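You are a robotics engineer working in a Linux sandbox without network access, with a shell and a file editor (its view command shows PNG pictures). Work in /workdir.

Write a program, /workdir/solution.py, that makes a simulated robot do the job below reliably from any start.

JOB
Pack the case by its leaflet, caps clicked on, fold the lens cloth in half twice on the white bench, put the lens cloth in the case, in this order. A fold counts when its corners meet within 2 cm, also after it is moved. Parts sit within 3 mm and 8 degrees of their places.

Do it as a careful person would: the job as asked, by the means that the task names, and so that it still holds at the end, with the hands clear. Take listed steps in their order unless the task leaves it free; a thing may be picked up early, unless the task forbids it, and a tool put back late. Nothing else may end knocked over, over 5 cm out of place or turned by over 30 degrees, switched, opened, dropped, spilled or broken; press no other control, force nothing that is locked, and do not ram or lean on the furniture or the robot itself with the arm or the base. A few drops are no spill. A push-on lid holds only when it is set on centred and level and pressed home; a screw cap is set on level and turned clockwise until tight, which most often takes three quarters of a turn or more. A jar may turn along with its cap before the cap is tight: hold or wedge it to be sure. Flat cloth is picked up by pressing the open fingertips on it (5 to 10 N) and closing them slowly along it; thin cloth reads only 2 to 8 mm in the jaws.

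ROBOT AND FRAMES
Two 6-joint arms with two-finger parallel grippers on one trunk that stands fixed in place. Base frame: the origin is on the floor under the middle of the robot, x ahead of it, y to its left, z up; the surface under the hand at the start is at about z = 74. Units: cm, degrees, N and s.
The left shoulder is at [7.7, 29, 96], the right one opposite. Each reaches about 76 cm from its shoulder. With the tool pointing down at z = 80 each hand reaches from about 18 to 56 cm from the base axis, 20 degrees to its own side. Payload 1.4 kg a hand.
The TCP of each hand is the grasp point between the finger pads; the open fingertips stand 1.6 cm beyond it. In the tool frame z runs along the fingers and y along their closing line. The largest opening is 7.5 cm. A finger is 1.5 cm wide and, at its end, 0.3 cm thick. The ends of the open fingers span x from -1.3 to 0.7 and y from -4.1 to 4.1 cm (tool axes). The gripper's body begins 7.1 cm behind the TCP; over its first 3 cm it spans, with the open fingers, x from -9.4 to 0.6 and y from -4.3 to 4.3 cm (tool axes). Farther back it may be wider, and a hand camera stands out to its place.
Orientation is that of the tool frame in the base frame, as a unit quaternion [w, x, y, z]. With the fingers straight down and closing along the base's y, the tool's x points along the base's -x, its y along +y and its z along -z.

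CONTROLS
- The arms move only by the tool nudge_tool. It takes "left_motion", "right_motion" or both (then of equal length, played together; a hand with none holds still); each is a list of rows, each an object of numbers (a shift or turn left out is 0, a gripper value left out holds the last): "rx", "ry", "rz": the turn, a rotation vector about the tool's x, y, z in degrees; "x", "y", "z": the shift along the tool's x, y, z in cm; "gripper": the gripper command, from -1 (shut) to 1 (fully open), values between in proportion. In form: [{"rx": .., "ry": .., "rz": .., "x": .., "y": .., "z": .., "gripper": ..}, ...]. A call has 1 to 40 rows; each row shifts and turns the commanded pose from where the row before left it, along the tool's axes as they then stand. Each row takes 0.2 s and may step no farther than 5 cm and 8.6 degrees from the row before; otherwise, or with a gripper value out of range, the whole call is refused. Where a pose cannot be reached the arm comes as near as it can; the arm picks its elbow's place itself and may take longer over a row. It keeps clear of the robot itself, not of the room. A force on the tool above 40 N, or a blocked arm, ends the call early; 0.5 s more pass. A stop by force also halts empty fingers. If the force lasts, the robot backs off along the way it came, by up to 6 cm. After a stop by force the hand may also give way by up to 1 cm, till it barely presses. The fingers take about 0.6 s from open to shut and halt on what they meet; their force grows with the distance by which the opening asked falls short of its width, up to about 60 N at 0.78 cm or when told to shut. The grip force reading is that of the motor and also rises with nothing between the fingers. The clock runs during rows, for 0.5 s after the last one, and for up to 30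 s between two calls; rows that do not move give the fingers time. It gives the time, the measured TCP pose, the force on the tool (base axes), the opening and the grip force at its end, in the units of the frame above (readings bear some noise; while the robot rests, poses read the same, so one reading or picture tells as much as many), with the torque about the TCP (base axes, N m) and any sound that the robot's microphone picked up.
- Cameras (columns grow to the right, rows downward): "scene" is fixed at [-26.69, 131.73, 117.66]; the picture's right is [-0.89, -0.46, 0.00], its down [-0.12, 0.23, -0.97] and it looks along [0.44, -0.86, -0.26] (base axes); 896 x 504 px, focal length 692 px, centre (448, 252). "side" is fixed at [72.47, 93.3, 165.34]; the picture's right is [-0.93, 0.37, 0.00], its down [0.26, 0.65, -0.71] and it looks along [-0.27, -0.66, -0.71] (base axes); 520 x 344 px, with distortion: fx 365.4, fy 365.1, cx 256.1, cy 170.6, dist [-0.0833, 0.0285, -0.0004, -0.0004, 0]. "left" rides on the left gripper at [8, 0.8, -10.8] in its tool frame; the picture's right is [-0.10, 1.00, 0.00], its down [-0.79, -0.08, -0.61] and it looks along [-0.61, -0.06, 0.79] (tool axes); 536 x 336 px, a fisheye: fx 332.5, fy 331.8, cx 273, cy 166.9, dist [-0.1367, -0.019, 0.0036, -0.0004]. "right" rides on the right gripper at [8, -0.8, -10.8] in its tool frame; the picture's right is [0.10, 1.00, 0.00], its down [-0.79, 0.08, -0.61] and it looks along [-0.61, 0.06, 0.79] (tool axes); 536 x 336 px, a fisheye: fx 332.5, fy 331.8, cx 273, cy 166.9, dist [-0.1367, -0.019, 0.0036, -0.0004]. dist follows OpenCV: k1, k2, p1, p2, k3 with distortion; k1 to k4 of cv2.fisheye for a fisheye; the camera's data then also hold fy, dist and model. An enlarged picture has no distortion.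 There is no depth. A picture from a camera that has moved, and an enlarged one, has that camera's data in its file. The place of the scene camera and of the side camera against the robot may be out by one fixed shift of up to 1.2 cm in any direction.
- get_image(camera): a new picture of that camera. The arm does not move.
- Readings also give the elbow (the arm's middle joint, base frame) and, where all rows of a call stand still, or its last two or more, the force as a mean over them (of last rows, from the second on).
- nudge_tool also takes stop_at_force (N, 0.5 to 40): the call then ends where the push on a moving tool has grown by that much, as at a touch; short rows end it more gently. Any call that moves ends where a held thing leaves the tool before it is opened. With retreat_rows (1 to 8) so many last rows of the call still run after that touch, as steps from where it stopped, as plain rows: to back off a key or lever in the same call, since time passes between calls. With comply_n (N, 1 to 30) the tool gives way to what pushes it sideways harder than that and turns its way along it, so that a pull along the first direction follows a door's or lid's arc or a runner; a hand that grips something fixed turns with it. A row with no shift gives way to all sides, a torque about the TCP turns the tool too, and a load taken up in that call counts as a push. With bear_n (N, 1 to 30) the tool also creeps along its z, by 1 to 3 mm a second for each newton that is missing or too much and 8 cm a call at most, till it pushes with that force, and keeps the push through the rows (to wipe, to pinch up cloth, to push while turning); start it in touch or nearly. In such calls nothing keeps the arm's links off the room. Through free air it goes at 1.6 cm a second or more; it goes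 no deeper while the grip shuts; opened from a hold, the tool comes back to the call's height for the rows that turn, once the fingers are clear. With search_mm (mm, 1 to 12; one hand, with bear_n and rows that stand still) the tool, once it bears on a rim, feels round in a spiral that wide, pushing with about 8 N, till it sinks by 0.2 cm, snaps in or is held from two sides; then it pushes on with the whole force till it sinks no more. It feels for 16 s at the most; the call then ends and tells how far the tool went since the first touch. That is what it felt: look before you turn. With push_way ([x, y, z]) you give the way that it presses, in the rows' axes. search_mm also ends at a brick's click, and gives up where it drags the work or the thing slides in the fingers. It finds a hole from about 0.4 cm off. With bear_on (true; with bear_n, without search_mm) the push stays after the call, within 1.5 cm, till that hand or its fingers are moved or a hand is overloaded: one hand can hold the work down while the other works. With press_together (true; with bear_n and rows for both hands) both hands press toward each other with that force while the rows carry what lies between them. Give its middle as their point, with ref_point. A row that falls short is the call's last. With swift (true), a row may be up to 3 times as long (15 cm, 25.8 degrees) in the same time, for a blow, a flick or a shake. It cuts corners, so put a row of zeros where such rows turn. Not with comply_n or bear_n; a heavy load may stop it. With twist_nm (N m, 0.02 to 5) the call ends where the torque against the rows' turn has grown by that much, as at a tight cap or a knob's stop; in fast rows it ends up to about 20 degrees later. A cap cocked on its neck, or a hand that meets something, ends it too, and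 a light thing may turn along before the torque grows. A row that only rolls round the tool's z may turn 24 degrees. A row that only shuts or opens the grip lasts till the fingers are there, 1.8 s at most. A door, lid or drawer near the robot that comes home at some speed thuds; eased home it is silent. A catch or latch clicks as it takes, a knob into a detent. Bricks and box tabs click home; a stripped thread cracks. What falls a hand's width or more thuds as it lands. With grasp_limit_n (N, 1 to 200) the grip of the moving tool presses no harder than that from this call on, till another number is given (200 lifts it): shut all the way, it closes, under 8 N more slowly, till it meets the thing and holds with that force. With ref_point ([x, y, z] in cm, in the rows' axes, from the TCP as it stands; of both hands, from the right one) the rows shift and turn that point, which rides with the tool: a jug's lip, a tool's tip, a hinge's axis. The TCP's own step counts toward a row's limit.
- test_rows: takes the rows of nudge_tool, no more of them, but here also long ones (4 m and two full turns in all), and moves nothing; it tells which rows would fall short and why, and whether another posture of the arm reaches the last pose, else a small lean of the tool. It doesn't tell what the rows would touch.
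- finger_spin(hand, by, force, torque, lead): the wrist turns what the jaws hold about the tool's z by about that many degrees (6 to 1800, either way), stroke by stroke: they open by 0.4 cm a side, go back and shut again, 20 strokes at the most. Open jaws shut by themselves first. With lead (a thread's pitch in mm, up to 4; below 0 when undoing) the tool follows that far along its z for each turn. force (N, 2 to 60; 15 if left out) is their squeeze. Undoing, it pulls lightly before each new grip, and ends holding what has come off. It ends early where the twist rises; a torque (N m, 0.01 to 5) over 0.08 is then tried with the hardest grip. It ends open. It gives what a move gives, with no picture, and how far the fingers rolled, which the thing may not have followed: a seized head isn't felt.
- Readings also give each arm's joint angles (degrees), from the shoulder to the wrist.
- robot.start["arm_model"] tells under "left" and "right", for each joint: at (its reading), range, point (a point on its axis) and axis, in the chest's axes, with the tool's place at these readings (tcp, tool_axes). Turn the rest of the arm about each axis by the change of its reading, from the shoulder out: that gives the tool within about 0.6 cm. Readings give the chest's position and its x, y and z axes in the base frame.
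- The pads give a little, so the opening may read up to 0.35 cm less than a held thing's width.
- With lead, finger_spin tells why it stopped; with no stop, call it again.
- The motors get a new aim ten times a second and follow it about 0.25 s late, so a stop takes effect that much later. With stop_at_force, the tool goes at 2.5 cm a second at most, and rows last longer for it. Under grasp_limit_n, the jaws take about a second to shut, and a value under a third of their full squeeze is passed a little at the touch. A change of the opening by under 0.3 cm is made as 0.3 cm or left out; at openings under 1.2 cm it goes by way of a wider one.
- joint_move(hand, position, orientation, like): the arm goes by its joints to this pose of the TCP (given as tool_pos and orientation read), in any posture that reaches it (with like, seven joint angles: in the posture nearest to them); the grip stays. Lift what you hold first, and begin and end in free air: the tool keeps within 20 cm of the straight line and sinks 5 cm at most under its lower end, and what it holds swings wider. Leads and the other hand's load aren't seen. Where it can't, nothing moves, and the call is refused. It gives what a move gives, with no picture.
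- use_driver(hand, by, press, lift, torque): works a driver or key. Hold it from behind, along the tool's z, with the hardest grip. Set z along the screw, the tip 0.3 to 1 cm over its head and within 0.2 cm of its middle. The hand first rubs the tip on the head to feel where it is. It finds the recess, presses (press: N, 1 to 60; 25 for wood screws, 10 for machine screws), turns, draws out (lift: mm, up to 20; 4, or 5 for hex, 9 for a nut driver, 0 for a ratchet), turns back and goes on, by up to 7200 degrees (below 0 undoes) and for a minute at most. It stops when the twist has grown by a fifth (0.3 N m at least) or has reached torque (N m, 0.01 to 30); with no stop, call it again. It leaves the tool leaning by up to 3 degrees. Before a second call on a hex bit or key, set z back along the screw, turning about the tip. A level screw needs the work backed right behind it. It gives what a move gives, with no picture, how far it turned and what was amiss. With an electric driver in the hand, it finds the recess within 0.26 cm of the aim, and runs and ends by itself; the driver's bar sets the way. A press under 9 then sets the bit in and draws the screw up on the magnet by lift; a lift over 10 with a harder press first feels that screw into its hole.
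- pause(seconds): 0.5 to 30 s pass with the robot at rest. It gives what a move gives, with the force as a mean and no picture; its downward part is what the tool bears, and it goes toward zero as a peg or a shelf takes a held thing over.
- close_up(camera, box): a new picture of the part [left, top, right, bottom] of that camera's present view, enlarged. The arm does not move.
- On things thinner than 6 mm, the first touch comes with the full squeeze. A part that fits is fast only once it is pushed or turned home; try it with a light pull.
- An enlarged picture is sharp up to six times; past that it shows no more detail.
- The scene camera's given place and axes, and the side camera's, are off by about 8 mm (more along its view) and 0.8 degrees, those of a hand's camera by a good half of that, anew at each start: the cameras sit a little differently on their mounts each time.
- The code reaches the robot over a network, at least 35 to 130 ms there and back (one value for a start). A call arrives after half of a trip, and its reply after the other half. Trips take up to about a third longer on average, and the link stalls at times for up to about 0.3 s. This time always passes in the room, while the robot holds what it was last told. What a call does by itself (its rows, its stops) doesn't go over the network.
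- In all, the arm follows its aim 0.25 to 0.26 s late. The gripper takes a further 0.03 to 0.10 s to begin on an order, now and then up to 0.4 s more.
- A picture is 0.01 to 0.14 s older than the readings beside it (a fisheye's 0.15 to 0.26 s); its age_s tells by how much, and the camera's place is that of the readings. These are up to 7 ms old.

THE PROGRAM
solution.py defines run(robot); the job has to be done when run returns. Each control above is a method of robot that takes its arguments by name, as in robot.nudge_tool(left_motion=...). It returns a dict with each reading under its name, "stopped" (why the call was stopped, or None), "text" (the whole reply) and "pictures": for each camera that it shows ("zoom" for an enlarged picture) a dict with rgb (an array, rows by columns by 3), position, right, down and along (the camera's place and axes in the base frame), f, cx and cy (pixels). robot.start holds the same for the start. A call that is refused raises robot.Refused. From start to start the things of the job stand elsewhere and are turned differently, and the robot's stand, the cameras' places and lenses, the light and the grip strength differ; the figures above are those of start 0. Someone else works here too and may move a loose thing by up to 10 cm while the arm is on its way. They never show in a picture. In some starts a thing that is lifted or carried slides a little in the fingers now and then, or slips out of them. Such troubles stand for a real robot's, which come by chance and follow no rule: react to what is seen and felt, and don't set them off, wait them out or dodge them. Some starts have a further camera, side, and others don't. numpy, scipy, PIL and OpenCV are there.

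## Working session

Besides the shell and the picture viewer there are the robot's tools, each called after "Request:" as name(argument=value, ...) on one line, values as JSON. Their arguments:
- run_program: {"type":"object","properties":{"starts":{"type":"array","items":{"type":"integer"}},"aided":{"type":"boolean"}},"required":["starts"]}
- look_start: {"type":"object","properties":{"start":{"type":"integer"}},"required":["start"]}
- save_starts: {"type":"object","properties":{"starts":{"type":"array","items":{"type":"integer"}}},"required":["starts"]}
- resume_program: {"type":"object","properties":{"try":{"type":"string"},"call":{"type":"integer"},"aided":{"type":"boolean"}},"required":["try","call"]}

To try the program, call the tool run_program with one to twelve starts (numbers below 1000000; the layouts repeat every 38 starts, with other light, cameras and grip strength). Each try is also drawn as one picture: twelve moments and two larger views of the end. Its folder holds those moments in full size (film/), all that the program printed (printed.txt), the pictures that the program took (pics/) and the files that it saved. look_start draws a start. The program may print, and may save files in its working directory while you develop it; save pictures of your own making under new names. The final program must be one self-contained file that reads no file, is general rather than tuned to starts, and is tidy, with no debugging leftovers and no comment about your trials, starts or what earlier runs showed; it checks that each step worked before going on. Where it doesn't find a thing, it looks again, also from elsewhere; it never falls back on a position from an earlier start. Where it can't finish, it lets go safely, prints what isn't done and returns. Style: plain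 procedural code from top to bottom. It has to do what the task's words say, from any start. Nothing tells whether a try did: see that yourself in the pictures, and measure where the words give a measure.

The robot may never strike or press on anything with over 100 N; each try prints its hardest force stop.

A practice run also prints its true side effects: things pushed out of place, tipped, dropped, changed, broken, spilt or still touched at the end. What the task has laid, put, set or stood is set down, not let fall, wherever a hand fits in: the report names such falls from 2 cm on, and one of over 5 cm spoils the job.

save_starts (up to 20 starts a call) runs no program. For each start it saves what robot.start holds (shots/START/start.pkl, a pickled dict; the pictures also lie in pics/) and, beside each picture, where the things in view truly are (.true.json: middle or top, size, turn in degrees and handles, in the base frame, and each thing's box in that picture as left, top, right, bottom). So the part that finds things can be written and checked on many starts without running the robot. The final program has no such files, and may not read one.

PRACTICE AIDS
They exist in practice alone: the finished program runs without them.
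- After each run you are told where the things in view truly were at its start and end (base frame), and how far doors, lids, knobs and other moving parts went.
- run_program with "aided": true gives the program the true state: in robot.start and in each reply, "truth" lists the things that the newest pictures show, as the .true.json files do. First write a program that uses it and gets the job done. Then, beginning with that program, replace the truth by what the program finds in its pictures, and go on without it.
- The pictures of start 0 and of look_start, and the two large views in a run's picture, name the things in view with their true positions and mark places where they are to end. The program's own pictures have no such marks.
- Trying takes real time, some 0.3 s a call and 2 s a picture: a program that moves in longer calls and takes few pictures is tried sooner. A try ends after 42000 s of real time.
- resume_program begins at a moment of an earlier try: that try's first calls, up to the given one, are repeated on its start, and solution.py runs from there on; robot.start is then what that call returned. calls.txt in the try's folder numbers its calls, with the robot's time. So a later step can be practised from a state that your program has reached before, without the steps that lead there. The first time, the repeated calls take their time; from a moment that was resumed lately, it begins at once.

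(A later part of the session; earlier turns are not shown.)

```bash
cd /workdir/dev; sed -n 205,245p p8.py; cat p7.py
```

```text
    follow({hand: [tool_now(hand)] * len(widths) for hand in hands}, widths)
    lift(hands, height)


def slide(piece, goal, goal_line):
    """Draws the flat cloth over the bench under both fingertips, till its middle lies at the goal."""
    middle, line, width, length = piece
    steps = np.linspace(0, 1, 3 + int(max(norm(goal - middle), abs(goal_line - line) / 3) / 1.5))
    frames = np.array([pose(rot([0, 0, line - 90 + k * (goal_line - line)]), [*(middle + k * (goal - middle)), BENCH])
                       for k in steps])
    options = []
    for x, y, _ in grid_points(np.array([-1, 0, 1]) * (length / 2 - 5), np.array([-1, 0, 1]) * (width / 2 - 5.5)):
        way = apply(frames[-1], [x, y, 0]) - apply(frames[0], [x, y, 0])
        lead = unit(way) @ (apply(frames[0], [x, y, 0]) - frames[0][:3, 3])
        for hand in SIDE:
            for yaw in range(-180, 180, 30):
                for pitch in (5, 20, 35):
                    poses = frames @ tool([x, y, 0], yaw, pitch) @ inv(TIP)
                    room, cloud = joint_room(hand, poses).min(), placed_points(poses, few_hand_points(6))
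                    if room > 2 and (on_map(W['floor'], cloud) < cloud[..., 2] + 1).all():
                        options.append((-norm(way) - lead + pitch / 10 + 20 / room, hand, poses))
    hand, poses = cheapest(options, 'slide the cloth into reach')
    use(hand)
    travel(hand, shift(z=2) @ poses[0], 6)
    settle(hand, shift(z=.6) @ poses[0], within=(.5, .5, .4, .6, .6, 5))
    follow({hand: [poses[0]] * 8 + list(poses)}, bear_n=3)
    lag = (poses[-1] @ TIP)[:2, 3] - fingertips(hand)[:2]       # the soft wrist stays behind by about as much each time
    follow({hand: path_to(tool_now(hand), shift(*lag) @ poses[-1], least=8)}, bear_n=3)
    glide(hand, shift(z=4) @ tool_now(hand), 1.5)


def flat_costs(middles, line, width, length):
    """For each middle of the flat cloth, the cost of folding it there; it must not hang over the bench's edge."""
    room = middles[..., 0] - abs(direction(line)) @ [width, length] / 2 - W['front']
    return both_cost(middles, line, width - 2 * INSET, HOVER) + np.exp(-room / 1.2) / 2


def bring_near(piece):
    """Slides the flat cloth to where both hands reach the ends of its midline; tells whether that was needed."""
    middle, line, width, length = piece
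    options = [(flat_costs(*piece)[0] - .8, middle, line)]
# ---------------------------------------------------------------- seeing the cloth

CELL = .25
MAP_X, MAP_Y = np.arange(10, 95, CELL), np.arange(-55, 75, CELL)


def top_view(views, z=BENCH + .15):
    """The bench seen from above, put together from the views, and where any of them shows it."""
    places = grid_points(MAP_X, MAP_Y, z)
    total, sight = np.zeros((len(places), 3)), np.zeros(len(places))
    for view in views:
        pixels, eye = project(view, places), view['camera'][:3, 3] - places
        weight = usable(view, pixels) * (30 * eye[:, 2] / norm(eye) ** 2) ** 6
        total += sample(view['image'], pixels) * weight[:, None]
        sight += weight
    return (total / (sight[:, None] + 1e-12)).reshape(len(MAP_X), len(MAP_Y), 3), sight.reshape(len(MAP_X), -1) > .003


def yellowness(colours):
    """1 for the cloth and 0 for the bench, in light and in shade."""
    red, green, blue = np.moveaxis(colours, -1, 0)
    return np.clip((1 - blue / (green + 1e-3)) / .55, 0, 1) * (green > .7 * red) * (red > .95 * green) * (red > .25)


def find_front(views):
    """The x at which the bench begins."""
    image, seen = top_view(views, BENCH)
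    pale = (image.min(2) > .55) & (image.min(2) > .8 * image.max(2)) | (yellowness(image) > .5)
    span = abs(MAP_Y - W['scene']['case'][1, 3] - 10) < 40
    off = ((seen & ~pale)[:, span].sum(1) >= .7 * seen[:, span].sum(1))
    nearest = min(T[0, 3] for T in W['scene'].values())
    return MAP_X[off & (MAP_X < nearest)].max(initial=17) + 1


def cloth_outline(views):
    """Points around the largest yellow patch, and those of them beyond which nothing is seen."""
    image, seen = top_view(views)
    yellow = (seen & (yellowness(image) > .5)).astype(np.uint8)
    contours = cv2.findContours(cv2.morphologyEx(yellow, cv2.MORPH_OPEN, np.ones((3, 3))), cv2.RETR_EXTERNAL,
                                cv2.CHAIN_APPROX_NONE)[0]
    contour = max(contours, key=cv2.contourArea, default=None)
    if contour is None or cv2.contourArea(contour) * CELL ** 2 < 35:
        return np.zeros((0, 2)), np.zeros((0, 2))
    columns, rows = contour[:, 0].T
    outline = np.c_[MAP_X[rows], MAP_Y[columns]]
    return outline, outline[cv2.erode(seen.astype(np.uint8), np.ones((5, 5)))[rows, columns] == 0]


def rectangle(outline, line=90):
    """The smallest rectangle around the points: middle, the axis nearest to the line, width along it, and length."""
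    (x, y), sizes, angle = cv2.minAreaRect(outline.astype(np.float32))
    k = round((line - angle) / 90)
    return np.array([x, y]), angle + 90 * k, sizes[k % 2] - .5, sizes[1 - k % 2] - .5


def spots(piece, ahead, across):
    """Points of a rectangle, by shares of its half length and half width."""
    middle, line, width, length = piece
    return (middle + np.multiply.outer(ahead, direction(line - 90)) * length / 2
            + np.multiply.outer(across, direction(line)) * width / 2)


def see_cloth(hand, piece):
    """Looks at the cloth, which is thought to be this rectangle, till all of its outline is seen."""
    views, need = [], np.ones(8)
    targets = spots(piece, [-1, -1, -1, 0, 1, 1, 1, 0], [-1, 0, 1, 1, 1, 0, -1, -1])
    for attempt in range(8):
        hand, T, worth = best_view([hand] if attempt < 4 else SIDE, np.c_[targets, np.full(len(need), BENCH)], need)
        use(hand)
        travel(hand, T, FULL_OPEN)
        views.append(look(hand))
        outline, unsure = cloth_outline(views)
        if len(unsure) < .01 * len(outline):
            return outline
        need = need * (1 - .8 * worth)
        if len(unsure):
            unsure = unsure[::1 + len(unsure) // 8]
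            targets = np.vstack([targets, unsure + 3 * unit(unsure - outline.mean(0))])
            need = np.r_[need / 3, np.ones(len(unsure))]
    raise Trouble('the cloth is not in plain sight')


def see_edge(view, start, along, inward):
    """How far inward of the stretch from start to start + along the view shows an edge of the cloth, or None."""
    across = np.arange(-3, 3.01, .05)
    places = start + np.linspace(0, 1, 15)[:, None, None] * along + across[:, None] * inward
    pixels = project(view, np.dstack([places, np.full(places.shape[:2], BENCH + .15)]))
    yellow, seen = yellowness(sample(view['image'], pixels)), usable(view, pixels)
    steps = np.where(seen[:, 12:] & seen[:, :-12], yellow[:, 12:] - yellow[:, :-12], 0)
    found = [np.average(across[6:-6], weights=np.maximum(s - .7 * s.max(), 0)) for s in steps if s.max() > .5]
    return np.median(found) if len(found) > 3 else None


def see_corner(view, place, course, leg=1.5, height=.15):
    """The corner of the cloth that lies near the place and points along the course, or None if it is hidden.

    It is the corner of the right angle that just holds the cloth's tip, over legs of the given length.
    """
    steps = np.arange(-3 - leg, 4, .05)
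    places = place + steps[:, None, None] * direction(course - 45) + steps[:, None] * direction(course + 45)
    pixels = project(view, np.dstack([places, np.full(places.shape[:2], BENCH + height)]))
    seen = usable(view, pixels)
    yellow = ((yellowness(sample(view['image'], pixels)) > .5) & seen).astype(np.uint8)
    cells = np.argwhere(cv2.morphologyEx(yellow, cv2.MORPH_OPEN, np.ones((5, 5))))
    if not len(cells):
        return None
    i, j = cells[cells.sum(1) > cells.sum(1).max() - leg / .05].max(0)
    plain = 10 < min(i, j) and max(i, j) < len(steps) - 6 and seen[norm(places - places[i, j]) < .7].all()
    return places[i, j] if plain else None


def cloth_share(view, place, reach):
    """How much of the bench within reach of the place the view shows to be cloth."""
    pixels = project(view, grid_points(*(np.linspace(-reach, reach, 9) + place[:, None])))
    return (usable(view, pixels) & (yellowness(sample(view['image'], pixels)) > .5)).mean()
```

```bash
cd /workdir/dev; cat p3.py; cat z1.py z2.py
```

```text
# ---------------------------------------------------------------- moving the arms

SLACK = np.array([.15, .9, .3, .45, .45, .4])       # degrees by which each joint trails its command
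STIFFNESS = np.array([1.4, 1.4, 1.4, .175, .175, .175])     # N m per degree


def call(tool_name, **arguments):
    try:
        W['reply'] = getattr(W['robot'], tool_name)(**arguments)
    except W['robot'].Refused as refusal:
        raise Trouble('the robot refused a move: %s' % refusal)
    W['heard'] += ' '.join(line for line in W['reply']['text'].split('\n') if line.startswith('heard'))
    return W['reply']


def path_to(A, B, step=3.0, turn=6.0, least=1):
    """Poses along the straight way from A to B, without A."""
    v = between(A, B)
    n = max(least, int(np.ceil(max(norm(v[:3]) / step, norm(v[3:]) / turn))))
    return [A @ twist(v * k / n) for k in range(1, n + 1)]


def paths_to(starts, ends, step=3.0, turn=6.0):
    """Straight ways for each hand in ends, all with the same number of poses."""
    n = max(len(path_to(starts[hand], T, step, turn)) for hand, T in ends.items())
    return {hand: path_to(starts[hand], T, step, turn, n) for hand, T in ends.items()}


def send(angles, widths=None, **how):
    """Commands each hand through its list of joint angles; tells whether all rows ran."""
    poses, grips = {hand: [W['command'][hand]] for hand in angles}, []
    for i, row in enumerate(zip(*angles.values())):
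        ways = paths_to({hand: way[-1] for hand, way in poses.items()},
                        {hand: forward(hand, q) for hand, q in zip(angles, row)}, 4.9, 8.4)
        for hand, way in ways.items():
            poses[hand] += way
        grips += [{} if widths is None else {'gripper': float(min(2 * widths[i] / FULL_OPEN - 1, 1))}] * len(way)
    for i in range(0, len(grips), 40):
        rows = {hand + '_motion': [dict(zip(('x', 'y', 'z', 'rx', 'ry', 'rz'), map(float, between(A, B))), **grip)
                                   for A, B, grip in zip(way[i:], way[i + 1:], grips[i:i + 40])]
                for hand, way in poses.items()}
        reply = call('nudge_tool', **rows, **how, grasp_limit_n=max(W['squeeze'][hand] for hand in angles))
        for hand, way in poses.items():
            W['command'][hand] = way[:i + 41][-1]
            if read_joints(hand)[2] < 16:       # an elbow that is past straight doesn't come back by itself
                anchor(hand, W['command'][hand])
            elif reply['stopped'] or how or 'out of reach' in reply['text'] or hand in W['adrift']:
                anchor(hand, read_pose(hand))
        if reply['stopped']:
            for hand in SIDE.keys() - poses:        # a stop also cancels the command of a hand at rest
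                anchor(hand, W['command'][hand])
            return False
    return True


def learn_sag(hand, before):
    """Updates the middle of each joint's dead band from a move in free air that began at these angles."""
    q, sag = read_joints(hand), W['sag'][hand]
    lag = joints_for(hand, W['command'][hand]) - q
    found = np.where(abs(q - before) > .12, lag - SLACK * np.sign(q - before), np.clip(sag, lag - SLACK, lag + SLACK))
    W['sag'][hand] = np.clip(sag + .3 * (found - sag), -1.5, 1.5)


def within_limits(q):
    """The nearest joint angles that are safe; an arm that is too short still points the same way."""
    bend = np.clip(27 - q[2], 0, 13)
    return np.clip(q - [0, bend / 2, 0, bend / 2, 0, 0], LIMITS[:, 0] + [1, 1, 25, 1, 1, 1], LIMITS[:, 1] - 1)


def motor_angles(hand, T):
    """What the joints read when the tool really is at the pose, or as near to it as they go."""
    q = real = within_limits(joints_for(hand, T))
    for _ in range(4):
        q = within_limits(real - joint_error(hand, steering(hand, q)))
    return q


def anchor(hand, command):
    """Commands a pose by the joints, after which the commanded pose is known exactly; if refused, it is adrift."""
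    W['command'][hand] = command
    W['adrift'].add(hand)
    with contextlib.suppress(Trouble):
        call('joint_move', hand=hand, position=command[:3, 3].tolist(), like=np.insert(joints_for(hand, command), 2, 0).tolist(),
             orientation=np.roll(Rotation.from_matrix(command[:3, :3]).as_quat(), 1).tolist())
        W['adrift'].remove(hand)


def follow(ways, width=None, **how):
    """Runs each hand along its list of poses, each joint's command leading by its dead band."""
    angles = {}
    for hand, poses in ways.items():
        q = np.array([read_joints(hand)] + [motor_angles(hand, T) for T in poses])
        angles[hand] = q[1:] + W['sag'][hand] + SLACK * np.tanh(np.diff(q, axis=0) / .05)
    return send(angles, None if width is None else np.broadcast_to(width, len(poses)), **how)


def glide(hand, T, step=3.0, width=None):
    return follow({hand: path_to(tool_now(hand), T, step, 2.5 * step)}, width)


def set_fingers(hand, widths):
    """Runs the fingers through the widths while the arm's command stays."""
    return send({hand: [joints_for(hand, W['command'][hand])] * len(widths)}, widths)


def miss_of(hand, goal, grip):
    """Shift and turn (base axes) still needed to bring the frame grip, which rides on the tool, to the goal."""
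    now = tool_now(hand) @ grip
    v = between(now, goal)
    return np.r_[now[:3, :3] @ v[:3], now[:3, :3] @ v[3:]]


def settle(hand, goal, grip=np.eye(4), within=(.1, .1, .2, 1.5, 1.5, 3), tries=8):
    """Brings the frame grip to the goal although the joints stick and slip, by moving few of them at a time."""
    extra = np.zeros(6)
    for _ in range(tries):
        miss = miss_of(hand, goal, grip) / within
        if max(norm(miss[:2]), *abs(miss[2:])) < 1:
            return True
        q = read_joints(hand)
        now = tool_now(hand)
        J = jacobian(hand, joints_for(hand, now), shift(*(now @ grip)[:3, 3])) / np.array(within)[:, None]
        options = []
        for subset in range(1, 64):
            moving = np.array([subset >> i & 1 for i in range(6)], bool)
            K = J * moving
            step = np.linalg.solve(K.T @ K + .05 * np.eye(6), K.T @ miss)
            step = np.sign(step) * np.maximum(abs(step), np.minimum(SLACK, .3))
            options.append((((miss - K @ step) ** 2).sum() + ((K * np.minimum(SLACK, .3) / 2) ** 2).sum(), step))
        step = min(options, key=lambda option: option[0])[1]
        if not send({hand: [q + step + W['sag'][hand] + np.sign(step) * (SLACK + extra)]}):
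            return False
        learn_sag(hand, q)
        stuck = (step != 0) & ((read_joints(hand) - q) * np.sign(step) < .12)
        extra = np.where(stuck, np.minimum(extra + .1, .6), 0)
    return False


# ---------------------------------------------------------------- keeping clear

def hand_points(width):
    """Points on the outside of the fingers, the palm, the wrist and the camera, in the tool frame."""
    points = []
    for z in (1.6, 1, .3, -.5, -1.5, -2.8, -4.2, -5.6, -7.1):
        front, thick = -.9 + .98 * (z - 1.6), .35 + .22 * (1.6 - z)
        points += [(x, s * (width / 2 + y), z) for x in np.linspace(front, .7, 2 + int((.7 - front) / 1.3))
                   for y in (0, thick) for s in (1, -1)]
    points += [(x, y, z) for x in np.linspace(-9.4, .7, 6) for y in np.linspace(-4.5, 4.5, 7) for z in (-7.1, -10.1)]
    points += [(-4.4 + r * np.cos(t), r * np.sin(t), z) for r, z in ((3.2, -13), (4.5, -16), (4.5, -20), (4.5, -24))
               for t in np.arange(12) * np.pi / 6]
    points += [(x, y, z) for x in (2.5, 4.5, 6.5, 8.3, 10.2) for y in (-2.3, -.8, .8, 2.3) for z in (-10.2, -13)]
    return np.array(points)


@functools.lru_cache()
def few_hand_points(width):
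    points = hand_points(width)
    return points[np.union1d(ConvexHull(points).vertices, range(0, len(points), 3))]


def part_points(name):
    return np.vstack([ring_points(0, 0, z, r, 1)[:, :3] for z, r in SHAPE[name] if r > 0])


def obstacles(points, skip=()):
    """For each of the blocks and discs that the scene is made of: how far beside it the points lie, and its top."""
    def beside(xy, middle, half):
        return np.maximum(abs(xy[..., 0] - middle[0]) - half[0], abs(xy[..., 1] - middle[1]) - half[1])

    yield beside(points, (0, 0), (17, 45)), 86.5                        # the robot's own beam and shoulders
    yield np.hypot(points[..., 0] - 6.5, abs(points[..., 1]) - 30) - 5.5, 140.0
    for name, T in W['scene'].items():
        if name == 'case':
            local = apply(inv(T), points)
            edge = beside(local, (0, 0), CASE_HALF)
            yield edge, BENCH + FOAM_TOP
            yield abs(edge + .18) - .18, BENCH + CASE_RIM
            yield beside(local, (0, 3.08), (CASE_HALF[0], .18)), BENCH + DIVIDER
            for front, top in ((13, 4), (14.5, 8), (16, 13), (18, 28)):     # the leaflet leans back behind the case
                yield beside(local, (front + 20, 3), (20, 28)), BENCH + top
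        elif name not in skip:
            outline = np.vstack([SHAPE[name], (SHAPE[name][1:] + SHAPE[name][:-1]) / 2])
            if T[2, 2] > .95:
                distance = norm(points[..., :2] - T[:2, 3])
                for z, r in outline:
                    if ((outline >= (z, r)).all(1)).sum() == 1:
                        yield distance - r, T[2, 3] + z
            else:
                for z, r in outline:
                    middle = apply(T, [0, 0, z])
                    yield norm(points[..., :2] - middle[:2]) - r, middle[2] + r * norm(T[:2, 2])


def floor_under(points, margin, skip=()):
    """The height of the highest thing within the margin of each point, seen from above."""
    height = np.full(points.shape[:-1], BENCH)
    for distance, top in obstacles(points, skip):
        height[(distance < margin) & (height < top)] = top
    return height


def floor_map(margin, skip=()):
    return floor_under(grid_points(*[np.arange(-100, 100, .4)] * 2), margin, skip).reshape(500, 500)


def on_map(heights, points):
    return heights[tuple(np.clip(points[..., i] * 2.5 + 250.5, 0, 499).astype(int) for i in (0, 1))]


def crowding(clouds, skip=()):
    """For each cloud of points a cost that grows as it nears things; about 1 where it all but touches one."""
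    cost = np.exp((BENCH - clouds[..., 2].min(-1)) / .3)
    for distance, top in obstacles(clouds, skip):
        cost += np.exp(np.minimum(-np.maximum(distance, clouds[..., 2] - top).min(-1) / .3, 9))
    return cost


def placed_points(poses, points):
    return np.einsum('nij,kj->nki', poses[:, :3, :3], points) + poses[:, None, :3, 3]


def heading(T):
    """Yaw and pitch of a tool pose."""
    yaw = np.degrees(np.arctan2(-T[0, 1], T[1, 1]))
    along = rot([0, 0, -yaw]) @ T[:3, 2]
    return np.array([yaw, np.degrees(np.arctan2(along[0], -along[2]))])


def route(hand, A, B, width, load=()):
    """Poses from A to B along the lowest and shortest curve that clears everything, or None.

    load is a held thing's name and points on it, in the tool frame.
    """
    points = np.vstack([hand_points(width), *load[1:]])
    qa, qb = joints_for(hand, A), joints_for(hand, B)
    t = np.linspace(0, 1, 20 + int(max(norm(B[:2, 3] - A[:2, 3]), norm(qb - qa) / 4)))[:, None]
    poses = np.array([forward(hand, q) for q in qa + t * (qb - qa)])
    cloud = placed_points(poses, points) - poses[:, None, :3, 3]
    pulls = np.array([(0, 0)] + [(r * np.cos(a), r * np.sin(a)) for r in (10, 24) for a in np.arange(8) * np.pi / 4])
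    ways = (A[:2, 3] + t * t * (3 - 2 * t) * (B[:2, 3] - A[:2, 3]) + 3 * t * (1 - t) ** 2 * pulls[:, None, None]
            + 3 * t * t * (1 - t) * pulls[:, None]).reshape(-1, len(t), 2)
    run = np.cumsum(norm(np.diff(ways, axis=1, prepend=ways[:, :1])), 1)
    swept = ways[:, :, None] + cloud[..., :2]
    poses, options = np.tile(poses, (len(ways), 1, 1, 1)), []
    for margin, penalty in ((2.2, 0), (1.5, 2), (.9, 6), (.4, 12)):
        need = (on_map(floor_map(margin, load[:1]), swept) + margin - cloud[..., 2]).max(-1)
        need = np.maximum(need, min(A[2, 3], B[2, 3]))
        need[:, [0, -1]] = np.maximum(need[:, [0, -1]], [A[2, 3], B[2, 3]])
        heights = (need[:, None] - np.maximum(abs(run[..., None] - run[:, None]) - 1.2, 0)).max(-1)
        poses[..., :3, 3] = np.dstack([ways, heights])
        room = joint_room(hand, poses).min(1)
        cost = (penalty + .12 * run[:, -1] + heights.max(1) / 2 + heights.mean(1) / 2 + np.maximum(4 - room, 0) / 2
                + np.where(room > min(0, *joint_room(hand, np.array([A, B]))) - 4, 0, np.inf))
        options.append((cost.min(), poses[cost.argmin()].copy()))
        if cost.min() < heights.min() + 12:
            break
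    cost, poses = min(options, key=lambda option: option[0])
    if np.isinf(cost):
        return None
    poses = np.array([A] + path_to(A, poses[0], .5) + list(poses) + path_to(poses[-1], B, .5))
    rows = np.cumsum(np.maximum(norm(np.diff(poses[:, :3, 3], axis=0)) / (2 if load else 3),
                                abs(np.diff(joints_for(hand, poses), axis=0)).max(1) / 7))
    return list(poses[1:][np.diff(np.floor(rows), prepend=0) > 0]) + [B]


def travel(hand, T, width=None, load=()):
    for _ in range(2):
        poses = route(hand, tool_now(hand), T, max(opening(hand), width or 0), load)
        if poses is None:
            break
        if not follow({hand: poses}, width):
            raise Trouble('the %s hand met something on its way' % hand)
        if norm((read_pose(hand) - forward(hand, motor_angles(hand, T)))[:3, 3]) < 5:
            return
        glide(hand, shift(4, 0, 3) @ tool_now(hand), 1)     # away from the robot's body, near which the arm halts
    raise Trouble('there is no free way for the %s hand' % hand)


def back_off():
    """Lifts the empty hands that are low, after something has gone amiss."""
    for hand in SIDE:
        W['squeeze'][hand] = 200
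        if tool_now(hand)[2, 3] < BENCH + 12:
            set_fingers(hand, [max(opening(hand), 4)] * 2)
            glide(hand, shift(z=6) @ tool_now(hand), 1)


def park(hand):
    """Takes the hand out of the way, to where its camera overlooks the case."""
    place = np.array([26, 44 * SIDE[hand], 103])
    target = apply(W['scene'].get('case', shift(55, -20)), [-3, 6, 0])
    travel(hand, tool(place, bearing(target - place), 25), FULL_OPEN)


def park_both():
    park('left')
    park('right')
    W['active'] = None





FR={};H=['left'];MOCK=os.getcwd().startswith('/tmp/mock');CC=[None]
_call3=call
def call(tool_name,**a):
    r=_call3(tool_name,**a)
    for t in r.get('truth',[]):
        if t['name']=='lens cloth' and 'own_corners' in t: CC[0]=(len(CALLS),np.array(t['own_corners']));CALLS[-1]['corners']=CC[0][1]
    return r
def tc(): return CC[0][1] if CC[0] and CC[0][0]==len(CALLS) else true_cloth() if 'truth' in W['robot'].start and not MOCK else None
def st(tag,pic=False):
    r=tc()
    if r is None: return
    u=FR.get('u',np.array([1.,0]))
    if FR.get('follow'): u=direction(bearing(fingertips(W['active'])[:2]-r[:,:2].mean(0))+135)
    M=np.c_[u,[-u[1],u[0]]];o=r[2,:2] if FR.get('follow') or 'o' not in FR else FR['o'];c=(r[:,:2]-o)@M;d=norm(r[:,None]-r[None])
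    tp=[np.r_[(fingertips(h)[:2]-o)@M,fingertips(h)[2]-74].round(1) for h in (['left'] if not FR.get('follow') else [W['active']])]
    log(f'{tag:7s} u',c[:,0].round(1),'v',c[:,1].round(1),'z',(r[:,2]-74).round(1),'max',d.max().round(1),'w',opening('left'),opening('right'),*tp,len(CALLS))
    if pic: scenepic(tag,r.mean(0)+[-4,-6,2],half=(85,50))
    return r
def gaps(r): return '%.1f/%.1f'%(norm(r[:,None]-r[None]).max(),norm((r[:,None]-r[None])[...,:2]).max())
_note1=note
def note(tag):
    if type(tag)==tuple:
        if tag[0]=='stage':
            log('STAGE',tag[1],'call',len(CALLS),W['reply']['time_s'],round(time.time()-T0),tag[2]);dump()
            if tag[1]=='PACKED' and 'truth' in W['robot'].start and not MOCK: verdict()
            c=tc()
            if tag[1]=='STRIP' and c is not None: c=c[:,:2];FR.update(u=unit(c[0]+c[3]-c[1]-c[2]),o=c[2]);st('strip')
            if tag[1]=='PACKET': FR['follow']=1
        elif tag[0]=='scoop':
            _,t,ends,way=tag;way=np.r_[way,0];r=tc();c=np.zeros((4,3)) if r is None else np.c_[(r[:,:2]-FR['o'])@np.c_[FR['u'],[-FR['u'][1],FR['u'][0]]],r[:,2]-74]
            log('  ',t,*['| %.1f %.1f %.1f'%((fingertips(h)-(ends[h]@TIP)[:3,3])@way+opening(h)/2,np.degrees(tool_now(h)[2,1]*np.sign(tool_now(h)[:3,1]@way)),opening(h)) for h in SIDE if h in ends],c[:,int(abs(way[1])>.7)].round(1),c[1:3,2].round(1))
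        elif tag[0] in('fold','drag','aim','cost') or tag[0]=='pair' and tag[1]>6: log(*tag)
        else: _note1(tag)
    elif tag.endswith('2') or tag in('nipped','left','dragged'):
        r=st(tag,tag in FR.get('pics',('rel2','end2')))
        if tag in('rel2','end2','left') and r is not None: print(tag,gaps(r),end=' ')
    elif tag=='rel':
        c=tc()
        if c is None: return
        U=unit((c[1]+c[2]-c[0]-c[3])[:2]);u,v=c[:,:2]@U,c[:,:2]@direction(bearing(U)-90)
        print('fold 1 gap %.1f %.1f shear %.1f %.1f'%(v[0]-v[3],v[1]-v[2],u[0]-u[3],u[1]-u[2]),end=' ')
T0=time.time()
if MOCK:
    def cloth_share(*a): return 0
    def pack_case(_p=pack_case):
        if os.environ.get('PACK'): return _p()
        for n in ORDER: W['scene'][n]=goal_of(n)
    def slide(piece,goal,goal_line,_s=slide): _s(piece,goal,goal_line);FR['slid']=(goal,goal_line)
    def see_cloth(hand,piece):
        if 'slid' in FR: piece=(*FR.pop('slid'),*piece[2:])
        if min(piece[2:])>18: piece=(*piece[:2],28.2,28.2)
        return spots((*piece[:2],piece[2]+.5,piece[3]+.5),np.array([-1,-1,1,1]),np.array([-1,1,1,-1]))

_run=run
def run(robot):
    try: _run(robot)
    except Exception: log(traceback.format_exc());print('CRASH',traceback.format_exc()[-200:])
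    log('END',len(CALLS),W['reply']['time_s'],round(time.time()-T0))
    if 'truth' in robot.start and not MOCK: verdict();st('end')
    dump()
```

```bash
cd /workdir/dev; sed -n 240,275p p8.py; cat p1.py | head -120; cat dbg.py cx.py rx.py y0.py y4.py
```

```text
def bring_near(piece):
    """Slides the flat cloth to where both hands reach the ends of its midline; tells whether that was needed."""
    middle, line, width, length = piece
    options = [(flat_costs(*piece)[0] - .8, middle, line)]
    for goal_line in range(70, 111, 10):
        middles = free_places(goal_line, width - 1, length - 1, 1.5)
        cost = flat_costs(middles, goal_line, width, length) + norm(middles - middle) / 40
        options += [(c + abs(goal_line - line) / 100, m, goal_line) for c, m in zip(cost, middles)]
    goal, goal_line = cheapest(options, 'reach the cloth with both hands')
    note(('aim', 'near', piece, goal, goal_line, W['front']))
    if goal is not middle:
        slide(piece, goal, goal_line)
    return goal is not middle


# ---------------------------------------------------------------- folding

def pose_to_see(hand, down, places):
    """The pose nearest to a hover over down at which the hand's camera shows most of the ground around the places."""
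    view, wrist = W['open view'][hand], shift(-4.4, 0, -24)
    around = np.vstack([grid_points([x - 1.6, x + 1.6], [y - 1.6, y + 1.6]) for x, y in places])
    options = []
    for tilt, height, _ in grid_points(np.arange(0, 36, 5), np.arange(7, 20)):
        T = shift(z=height) @ down @ wrist @ twist([0, 0, 0, 0, tilt, 0]) @ inv(wrist)
        cloud = apply(T, hand_points(4))
        if (T @ TIP)[2, 3] > BENCH + 5.5 and (cloud[:, 2] > on_map(W['floor'], cloud) + 1.5).all():
            hidden = ~usable(view, project(view, apply(view['tool'] @ inv(T), around)))
            options.append((hidden.sum() + tilt / 25 + height / 15 + np.maximum(1 - joint_room(hand, T), 0), T))
    return cheapest(options, 'look at the cloth')[0]


def upright_lean(hand, place, yaw, fence):
    return UPRIGHT[lean_costs(hand, way_points(place, 0, HOVER), yaw, UPRIGHT, fence=fence)[0].sum(0).argmin()]

"""Packs the lens care kit by its leaflet, folds the lens cloth twice and lays it in the case.

Lengths are in cm and angles in degrees. Poses are 4 x 4 matrices in the base frame.
"""
import contextlib
import functools

import cv2
import numpy as np
from scipy.spatial import ConvexHull
from scipy.spatial.transform import Rotation

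BENCH = 74.0
SIDE, OTHER = {'left': 1.0, 'right': -1.0}, {'left': 'right', 'right': 'left'}
LIMITS = np.array([[-148, 173], [-88, 118], [2, 175], [-88, 88], [2, 178], [-118, 118]], float)
UPPER_ARM, FOREARM, ELBOW_BEND = 26.4, np.hypot(24.5, 6.0), np.arctan2(24.5, 6.0)
FULL_OPEN = 7.5

# Colours are relative to the white of the bench.
COLOUR = {
    'blue': (.23, .39, .63), 'foam': (.3, .3, .33), 'black': (.27, .27, .28), 'glass': (.53, .53, .56),
    'silver': (1.08, 1.08, 1.09), 'pink': (1.11, .96, .95), 'tan': (.7, .53, .36), 'bristle': (.33, .3, .28),
    'red': (.8, .25, .23), 'mint': (.7, .88, .75), 'white': (1.15, 1.15, 1.14), 'teal': (.34, .72, .82),
    'green': (.32, .66, .41), 'yellow': (1.02, .84, .2), 'cloth': (1.05, .92, .48)}

# Outline of each round part from its foot up: (height, radius, colour of the band that ends here).
PROFILE = {
    'loupe': [(0, 2.1, ''), (1.42, 2.1, 'black'), (1.42, 1.78, 'black'), (3.59, 1.78, 'black'), (3.59, 1.28, 'black'),
              (3.2, 1.28, 'black'), (3.2, 0, 'glass')],
    'tin': [(0, 2.21, ''), (.09, 2.3, 'silver'), (2.37, 2.3, 'silver'), (2.37, 2.04, 'silver'), (3.03, 2.04, 'silver'),
            (3.2, 1.81, 'silver'), (3.2, 0, 'pink')],
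    'blower': [(0, 1.8, ''), (.1, 1.89, 'red'), (1.6, 1.89, 'red'), (2.6, 2.24, 'red'), (4.3, 2.24, 'red'),
               (6.2, .8, 'red'), (6.2, .57, 'red'), (9.2, .24, 'black'), (9.2, 0, 'black')],
    'brush': [(0, 1, ''), (.08, 1.07, 'tan'), (4.22, 1.07, 'tan'), (4.22, .94, 'tan'), (5.26, .94, 'silver'),
              (6.88, 1.16, 'bristle'), (7.58, .63, 'bristle'), (7.58, 0, 'bristle')],
    'cleaner': [(0, 1.64, ''), (.06, 1.7, 'teal'), (1.82, 1.7, 'teal'), (4.82, 1.7, 'white'), (5.84, 1.7, 'teal'),
                (6.04, 1.49, 'teal'), (6.04, 1.09, 'teal'), (7.04, 1.09, 'white'), (7.04, .6, 'white'),
                (8.15, .6, 'white'), (8.15, 0, 'white')],
    'swab tube': [(0, 1.28, ''), (5.92, 1.28, 'mint'), (5.92, 1.05, 'mint'), (6.67, 1.05, 'mint'), (6.86, .78, 'mint'),
                  (6.86, 0, 'white')],
    'tin cap': [(0, 2.31, ''), (.09, 2.4, 'yellow'), (1.05, 2.4, 'yellow'), (1.14, 2.31, 'yellow'), (1.14, 0, 'yellow')],
    'swab cap': [(0, 1.33, ''), (.06, 1.39, 'green'), (1.24, 1.39, 'green'), (1.34, 1.29, 'green'), (1.34, 0, 'green')],
    'cleaner cap': [(0, 1.35, ''), (.1, 1.45, 'white'), (2.46, 1.45, 'white'), (2.54, 1.37, 'white'), (2.54, 0, 'white')]}
SHAPE = {name: np.array([p[:2] for p in outline], float) for name, outline in PROFILE.items()}

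# The case, in its own frame: the origin is under its middle and the pockets lie toward +y.
CASE_HALF, CASE_RIM, DIVIDER, FOAM_TOP, CASE_FLOOR = np.array([9.7, 16.1]), 2.22, 2.42, 1.76, .42
FOAM_MIDDLE, FOAM_HALF = np.array([0, 9.49]), np.array([9.34, 6.24])
BAY_MIDDLE = np.array([0, -6.4])
POCKET = {'loupe': (-6.2, 6.4, 2.15), 'tin': (-6.2, 12.6, 2.35), 'blower': (0, 6.4, 1.95),
          'brush': (0, 12.6, 1.15), 'cleaner': (6.2, 6.4, 1.76), 'swab tube': (6.2, 12.6, 1.35)}

W = {}      # the robot, its latest readings and all that is known about the scene


class Trouble(Exception):
    """A step could not be done."""


# ---------------------------------------------------------------- geometry and arm model

def rot(v):
    return cv2.Rodrigues(np.radians(np.asarray(v, float)))[0]


def pose(R, p):
    T = np.eye(4)
    T[:3, :3], T[:3, 3] = R, p
    return T


def shift(x=0.0, y=0.0, z=0.0):
    return pose(np.eye(3), [x, y, z])


def twist(v):
    """The pose of a six-vector: shift, then rotation vector."""
    return pose(rot(v[3:]), v[:3])


def inv(T):
    return pose(T[:3, :3].T, -T[:3, :3].T @ T[:3, 3])


def between(A, B):
    """The six-vector that leads from pose A to pose B, in A's axes."""
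    D = inv(A) @ B
    return np.r_[D[:3, 3], Rotation.from_matrix(D[:3, :3]).as_rotvec(degrees=True)]


def apply(T, points):
    return np.asarray(points, float) @ T[:3, :3].T + T[:3, 3]


def norm(v):
    return np.linalg.norm(v, axis=-1)


def unit(v):
    return v / (norm(v)[..., None] + 1e-12)


def direction(angle):
    return np.stack([np.cos(np.radians(angle)), np.sin(np.radians(angle))], -1)


def bearing(v):
    return np.degrees(np.arctan2(v[1], v[0]))


def tool(p, yaw=0.0, pitch=0.0):
    """Fingers down at p, leaning forward by pitch and turned about the vertical by yaw."""
    return pose(rot([0, 0, yaw]) @ rot([0, 180 - pitch, 0]), p)


def chain(hand, q):
    """The tool's pose, and a point and the direction of each joint axis, at joint angles q."""
    s = SIDE[hand]
    points = np.array([[6, 30 * s, 92], [8, 30 * s, 96], [8, 30 * s, 122.4], [32.5, 30 * s, 128.4],
                       [39.9, 30 * s, 128.4], [43.4, 30 * s, 128.4]])


import pickle,os,time,traceback,inspect,sys
np.set_printoptions(precision=2,suppress=True,linewidth=180)
LOG=open('log.txt','w');VIEWS=[];CALLS=[]
def log(*a): print(*a,file=LOG,flush=True)
def begin(robot):
    W.update({'robot':robot,'reply':robot.start,'scene':{},'offset':{h:np.zeros(6) for h in SIDE},'drift':{h:np.zeros(3) for h in SIDE},'mount':{h:np.eye(4) for h in SIDE},'command':{},'sag':{h:np.zeros(6) for h in SIDE},'squeeze':{h:200 for h in SIDE},'heard':'','whites':{h:[] for h in SIDE},'open view':{},'active':None,'lost':{},'missed':[],'clicked':set(),'cloth':[],'front':20})
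def pack_view(v):
    v={k:a for k,a in v.items() if k not in('free','hulls')};v['image']=cv2.imencode('.jpg',(v['image']*v['white']).round().astype(np.uint8),[cv2.IMWRITE_JPEG_QUALITY,96,cv2.IMWRITE_JPEG_SAMPLING_FACTOR,cv2.IMWRITE_JPEG_SAMPLING_FACTOR_444])[1];return v
def who(k=2): return sys._getframe(k).f_code.co_name
_make_view=make_view
def make_view(*a):
    v=_make_view(*a);v['id']=len(VIEWS);v['scene']=dict(W['scene']);v['n']=len(CALLS);VIEWS.append(pack_view(v));CALLS.append(None);return v
_call=call
def call(tool_name,**a):
    r=_call(tool_name,**a);CALLS.append({k:v for k,v in r.items() if k not in('pictures','truth')})
    extra=[l for l in r['text'].split('\n') if l.strip() and not l.startswith(('left_','right_','chest','time_s','left joints allow','right joints allow','stops so far'))]
    if r['stopped'] or extra: log('   !',len(CALLS),r['stopped'],' '.join(extra)[:200])
    return r
def dump():
    pickle.dump((VIEWS,{k:W[k] for k in W if k in('scene','offset','mount','drift','cloth','front','whites','clicked','lost','sag')},CALLS),open('d.pkl','wb'))
import glob
START=int(os.getcwd().split('start')[-1]) if 'start' in os.getcwd() else 0
def save(tag,im): cv2.imwrite(f'z{len(glob.glob("z*.png")):02d}_{tag}.png',im)
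def true_cloth(tag=None,pic=False):
    r=W['robot'].get_image(camera='scene');t=[t for t in r.get('truth',[]) if t['name']=='lens cloth']
    if not t: return None
    c=np.array(t[0]['own_corners'])
    if tag: log(tag,c.round(1).tolist(),'open',t[0]['lies_open'],'top',t[0]['top_z'],'gaps',np.array([norm(c[i]-c[i-1]) for i in range(4)]).round(1))
    if pic:
        p=r['pictures']['scene'];e=np.r_[c.mean(0)[:2],79]-p['position'];u=p['cx']+p['f']*(e@p['right'])/(e@p['along']);v=p['cy']+p['f']*(e@p['down'])/(e@p['along']);u=int(np.clip(u,130,766));v=int(np.clip(v,80,424))
        save(tag,W['robot'].close_up(camera='scene',box=[u-130,v-80,u+130,v+80])['pictures']['zoom']['rgb'][...,::-1])
    return c
def shot(tag,hand):
    v=look(hand);save(tag+hand[0],(v['image']*v['white']).clip(0,255).astype(np.uint8)[:,60:480,::-1]);return v
def topdump(tag,views,outline):
    im,seen=top_view(views);im=(im[...,::-1]*190).clip(0,255).astype(np.uint8);c=outline.mean(0);i,j=int((c[0]-10)/CELL),int((c[1]+55)/CELL)
    im=np.pad(im,((90,90),(90,90),(0,0)))[i+20:i+160,j+20:j+160][::-1,::-1];save(tag,cv2.resize(im,None,fx=2,fy=2))
    R=rectangle(outline);log(tag,'rect',R[0],np.array(R[1:]),len(views))
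def spread(tag,pic=False):
    c=true_cloth(None if not pic else tag,pic);d=norm(c[:,None]-c[None]);log('  ',tag,'adj',np.array([d[i,i-1] for i in range(4)]).round(1),'diag',round(d[0,2],1),round(d[1,3],1),'mean',c.mean(0).round(1));return c
def resume(robot,run):
    begin(robot);_,S,_=pickle.load(open(f'/workdir/runs/{run}/d.pkl','rb'));W.update(S);W['front']=W['scene']['case'][0,3]-28.3
    for h in SIDE: anchor(h,read_pose(h))
    for h in SIDE:
        W['open view'][h]=look(h)
def state(tag,hands=SIDE,pic=False):
    true_cloth(tag,pic);log('   tips',*[fingertips(h) for h in hands],*[opening(h) for h in hands],*[np.array(W['reply'][h+'_wrist_force']) for h in hands])
def note(tag): pass
FR={};H=['left']
def uv(tag,pic=False):
    r=true_cloth();c=r[:,:2]-FR['o'];d=norm(r[:,None]-r[None])
    if pic: scenepic(tag,(r.mean(0)+fingertips(H[0]))/2)
    t=fingertips(H[0]);log(f'{tag:8s} u',(c@FR['u']).round(1),'v',(c@FR['v']).round(1),'z',(r[:,2]-74).round(1),'max',d.max().round(1),'w',opening(H[0]),'tip',np.r_[(t[:2]-FR['o'])@np.c_[FR['u'],FR['v']],t[2]-74].round(1));return r
def scenepic(tag,at,cam=None,half=(110,95)):
    cam=cam or ('side' if 'side' in W['robot'].start.get('pictures',{}) and 0 else 'scene')
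    p=W['robot'].get_image(camera=cam)['pictures'][cam];e=at-p['position'];u=p['cx']+p['f']*(e@p['right'])/(e@p['along']);v=p['cy']+p['f']*(e@p['down'])/(e@p['along']);h,w=p['rgb'].shape[:2];a,b=half;u=int(np.clip(u,a,w-a));v=int(np.clip(v,b,h-b))
    save(tag,W['robot'].close_up(camera=cam,box=[u-a,v-b,u+a,v+b])['pictures']['zoom']['rgb'][...,::-1])
def zoom(tag,r=7,back=2,hand=None):
    hand=hand or H[0];v=look(hand);z=close_look(v,apply(tool_now(hand),[back,0,1.0]),r);save(tag,(z['image']*z['white']).clip(0,255).astype(np.uint8)[...,::-1])
def touch(hand,down,force):
    glide(hand,shift(z=1.2)@down,1.5);settle(hand,shift(z=1.2)@down,within=(.2,.2,.4,.7,.7,3));glide(hand,shift(z=-.2)@down,.4);bear_down(hand,force);W['squeeze'][hand]=200
def sweep(hand,C,widths,offsets):
    return send({hand:[joints_for(hand,shift(*o)@C) for o in offsets]},widths)
NAMES={'polish tin':'tin','eye loupe':'loupe','lens brush':'brush','dust blower':'blower','swab tube':'swab tube','lens cleaner':'cleaner','cleaner cap':'cleaner cap','swab cap':'swab cap','polish cap':'tin cap','blue case':'case','lens cloth':'cloth'}
TRUE={};HELD={}
_call2=call
def call(tool_name,**a):
    r=_call2(tool_name,**a);now={NAMES[t['name']]:(np.array(t['centre']),t.get('tilt',0)) for t in r.get('truth',[]) if t['name'] in NAMES}
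    CALLS[-1].update(true=now,sag=dict(W['sag']))
    for n,(c,tilt) in now.items():
        if n in TRUE and not(n==HELD.get('n') and min(W['squeeze'].values())<200) and (n!='cloth' and (norm(c-TRUE[n][0])>.45 or abs(tilt-TRUE[n][1])>5) or n=='cloth' and norm(c-TRUE[n][0])>1 and 'floor' not in W): log('  MOVED',len(CALLS),n,TRUE[n][0],c,tilt,who(4),who(5))
    TRUE.update(now);return r
_send=send
def send(*a,**k):
    ok=_send(*a,**k);CALLS[-1]['command']=dict(W['command']);CALLS[-1]['by']=who(2)+' '+who(3);return ok
_fit=fit;SH={}
def fit(views,name,guess,*a):
    r=_fit(views,name,guess,*a)
    if who()=='see_part':
        SH[name]=SH.get(name,[])+[round(r[1],2)]
        if who(3)=='pick': log(f'  fit v{views[0].get("id")} {r[1]:.2f} {r[2]}',between(guess,r[0])[:3])
    return r
_plan_move=plan_move
def plan_move(name):
    r=_plan_move(name);HELD['n']=name;log(len(CALLS),W['reply']['time_s'],'PLAN',name,r[0],'pitch',heading(r[1])[1].round(),'z',r[1][2,3].round(1),heading(r[2]@r[1]).round(),heading(r[3]@r[1]).round(),'' if r[3][2,3]>74 else r[3][:2,3]);return r
def err(name,T):
    return (apply(T,[0,0,height_of(name)/2])-W['scene']['case'][:3,3]-(TRUE[name][0]-TRUE['case'][0]+[0,0,1.2])) if name in TRUE and 'case' in TRUE else np.zeros(3)
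def tiltof(T): return round(np.degrees(np.arccos(min(T[2,2],1))))
_note0=note
def note(tag):
    k=tag[0]
    if k=='held':
        _,name,seen,goal,n=tag;log(f'  held c{len(CALLS)} v{len(VIEWS)-1} n{n}',*SH.pop(name,[])[:4],between(goal,seen)[:3],between(goal,seen)[3:5].round(),'err',err(name,seen),'tilt',TRUE.get(name,[0,0])[1],'grip',between(inv(HELD['g']),inv(W['grip']))[[0,2,4]].round(1))
    elif k=='up': HELD['g']=W['grip'];SH.clear()
    elif k=='down': pass
    elif k in('tap','rub'):
        _,hand,name,goal=tag;m=-(goal[:3,:3].T@miss_of(hand,goal,W['grip'])[:3]);log('   ',k,len(CALLS),m,*([round(TRUE[name][0][2]-SEAT[name],1),TRUE[name][1]] if name in TRUE else []))
    elif k=='search':
        if tag[2]>.3: log('  search',tag[1],round(tag[2],2),round(tag[3],2),tag[4],tag[5][:3,2:].T.ravel().round(1))
    elif k=='in': log('  IN',tag[2][2].round(2))
    elif k=='clicked': log(' ',*tag)
    elif k=='review':
        if tag[2]<.7: log('  review',tag[1],round(tag[2],2),tag[3])
    elif k=='seat': log(f'  seat v{len(VIEWS)-1}',tag[1],*SH.pop(tag[1],[])[-14:],*((between(goal_of(tag[1]),tag[2])[:5],'err',err(tag[1],tag[2]),TRUE.get(tag[1],[0,0])[1]) if tag[2] is not None else ['LOST']))
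    elif k=='trouble': log('  TROUBLE',traceback.format_exc().split('\n')[-2])
    else: _note0(tag)
SEAT={'tin':76.1,'loupe':76.3,'brush':78.3,'blower':79.1,'swab tube':77.9,'cleaner':78.6,'tin cap':77.5,'swab cap':81.2,'cleaner cap':82.0}
def verdict():
    T={}
    for cam in ('scene','left','right'): T.update({NAMES[t['name']]:t for t in W['robot'].get_image(camera=cam).get('truth',[]) if t['name'] in NAMES})
    if 'case' not in T: return
    C=pose(rot([0,0,T['case']['yaw']+90]),T['case']['centre']);bad=[]
    for n in ORDER:
        c,tilt=(np.array(T[n]['centre']),T[n]['tilt']) if n in T else TRUE[n];d=apply(inv(C),c)[:2]-POCKET[CAP[n][0] if n in CAP else n][:2]
        if norm(d)>.35 or abs(c[2]-SEAT[n])>.15 or tilt>5: bad.append((n,d.round(1).tolist(),round(float(c[2]-SEAT[n]),1),tilt))
    print('PACK',bad or 'OK');log('PACK',bad or 'OK')
```

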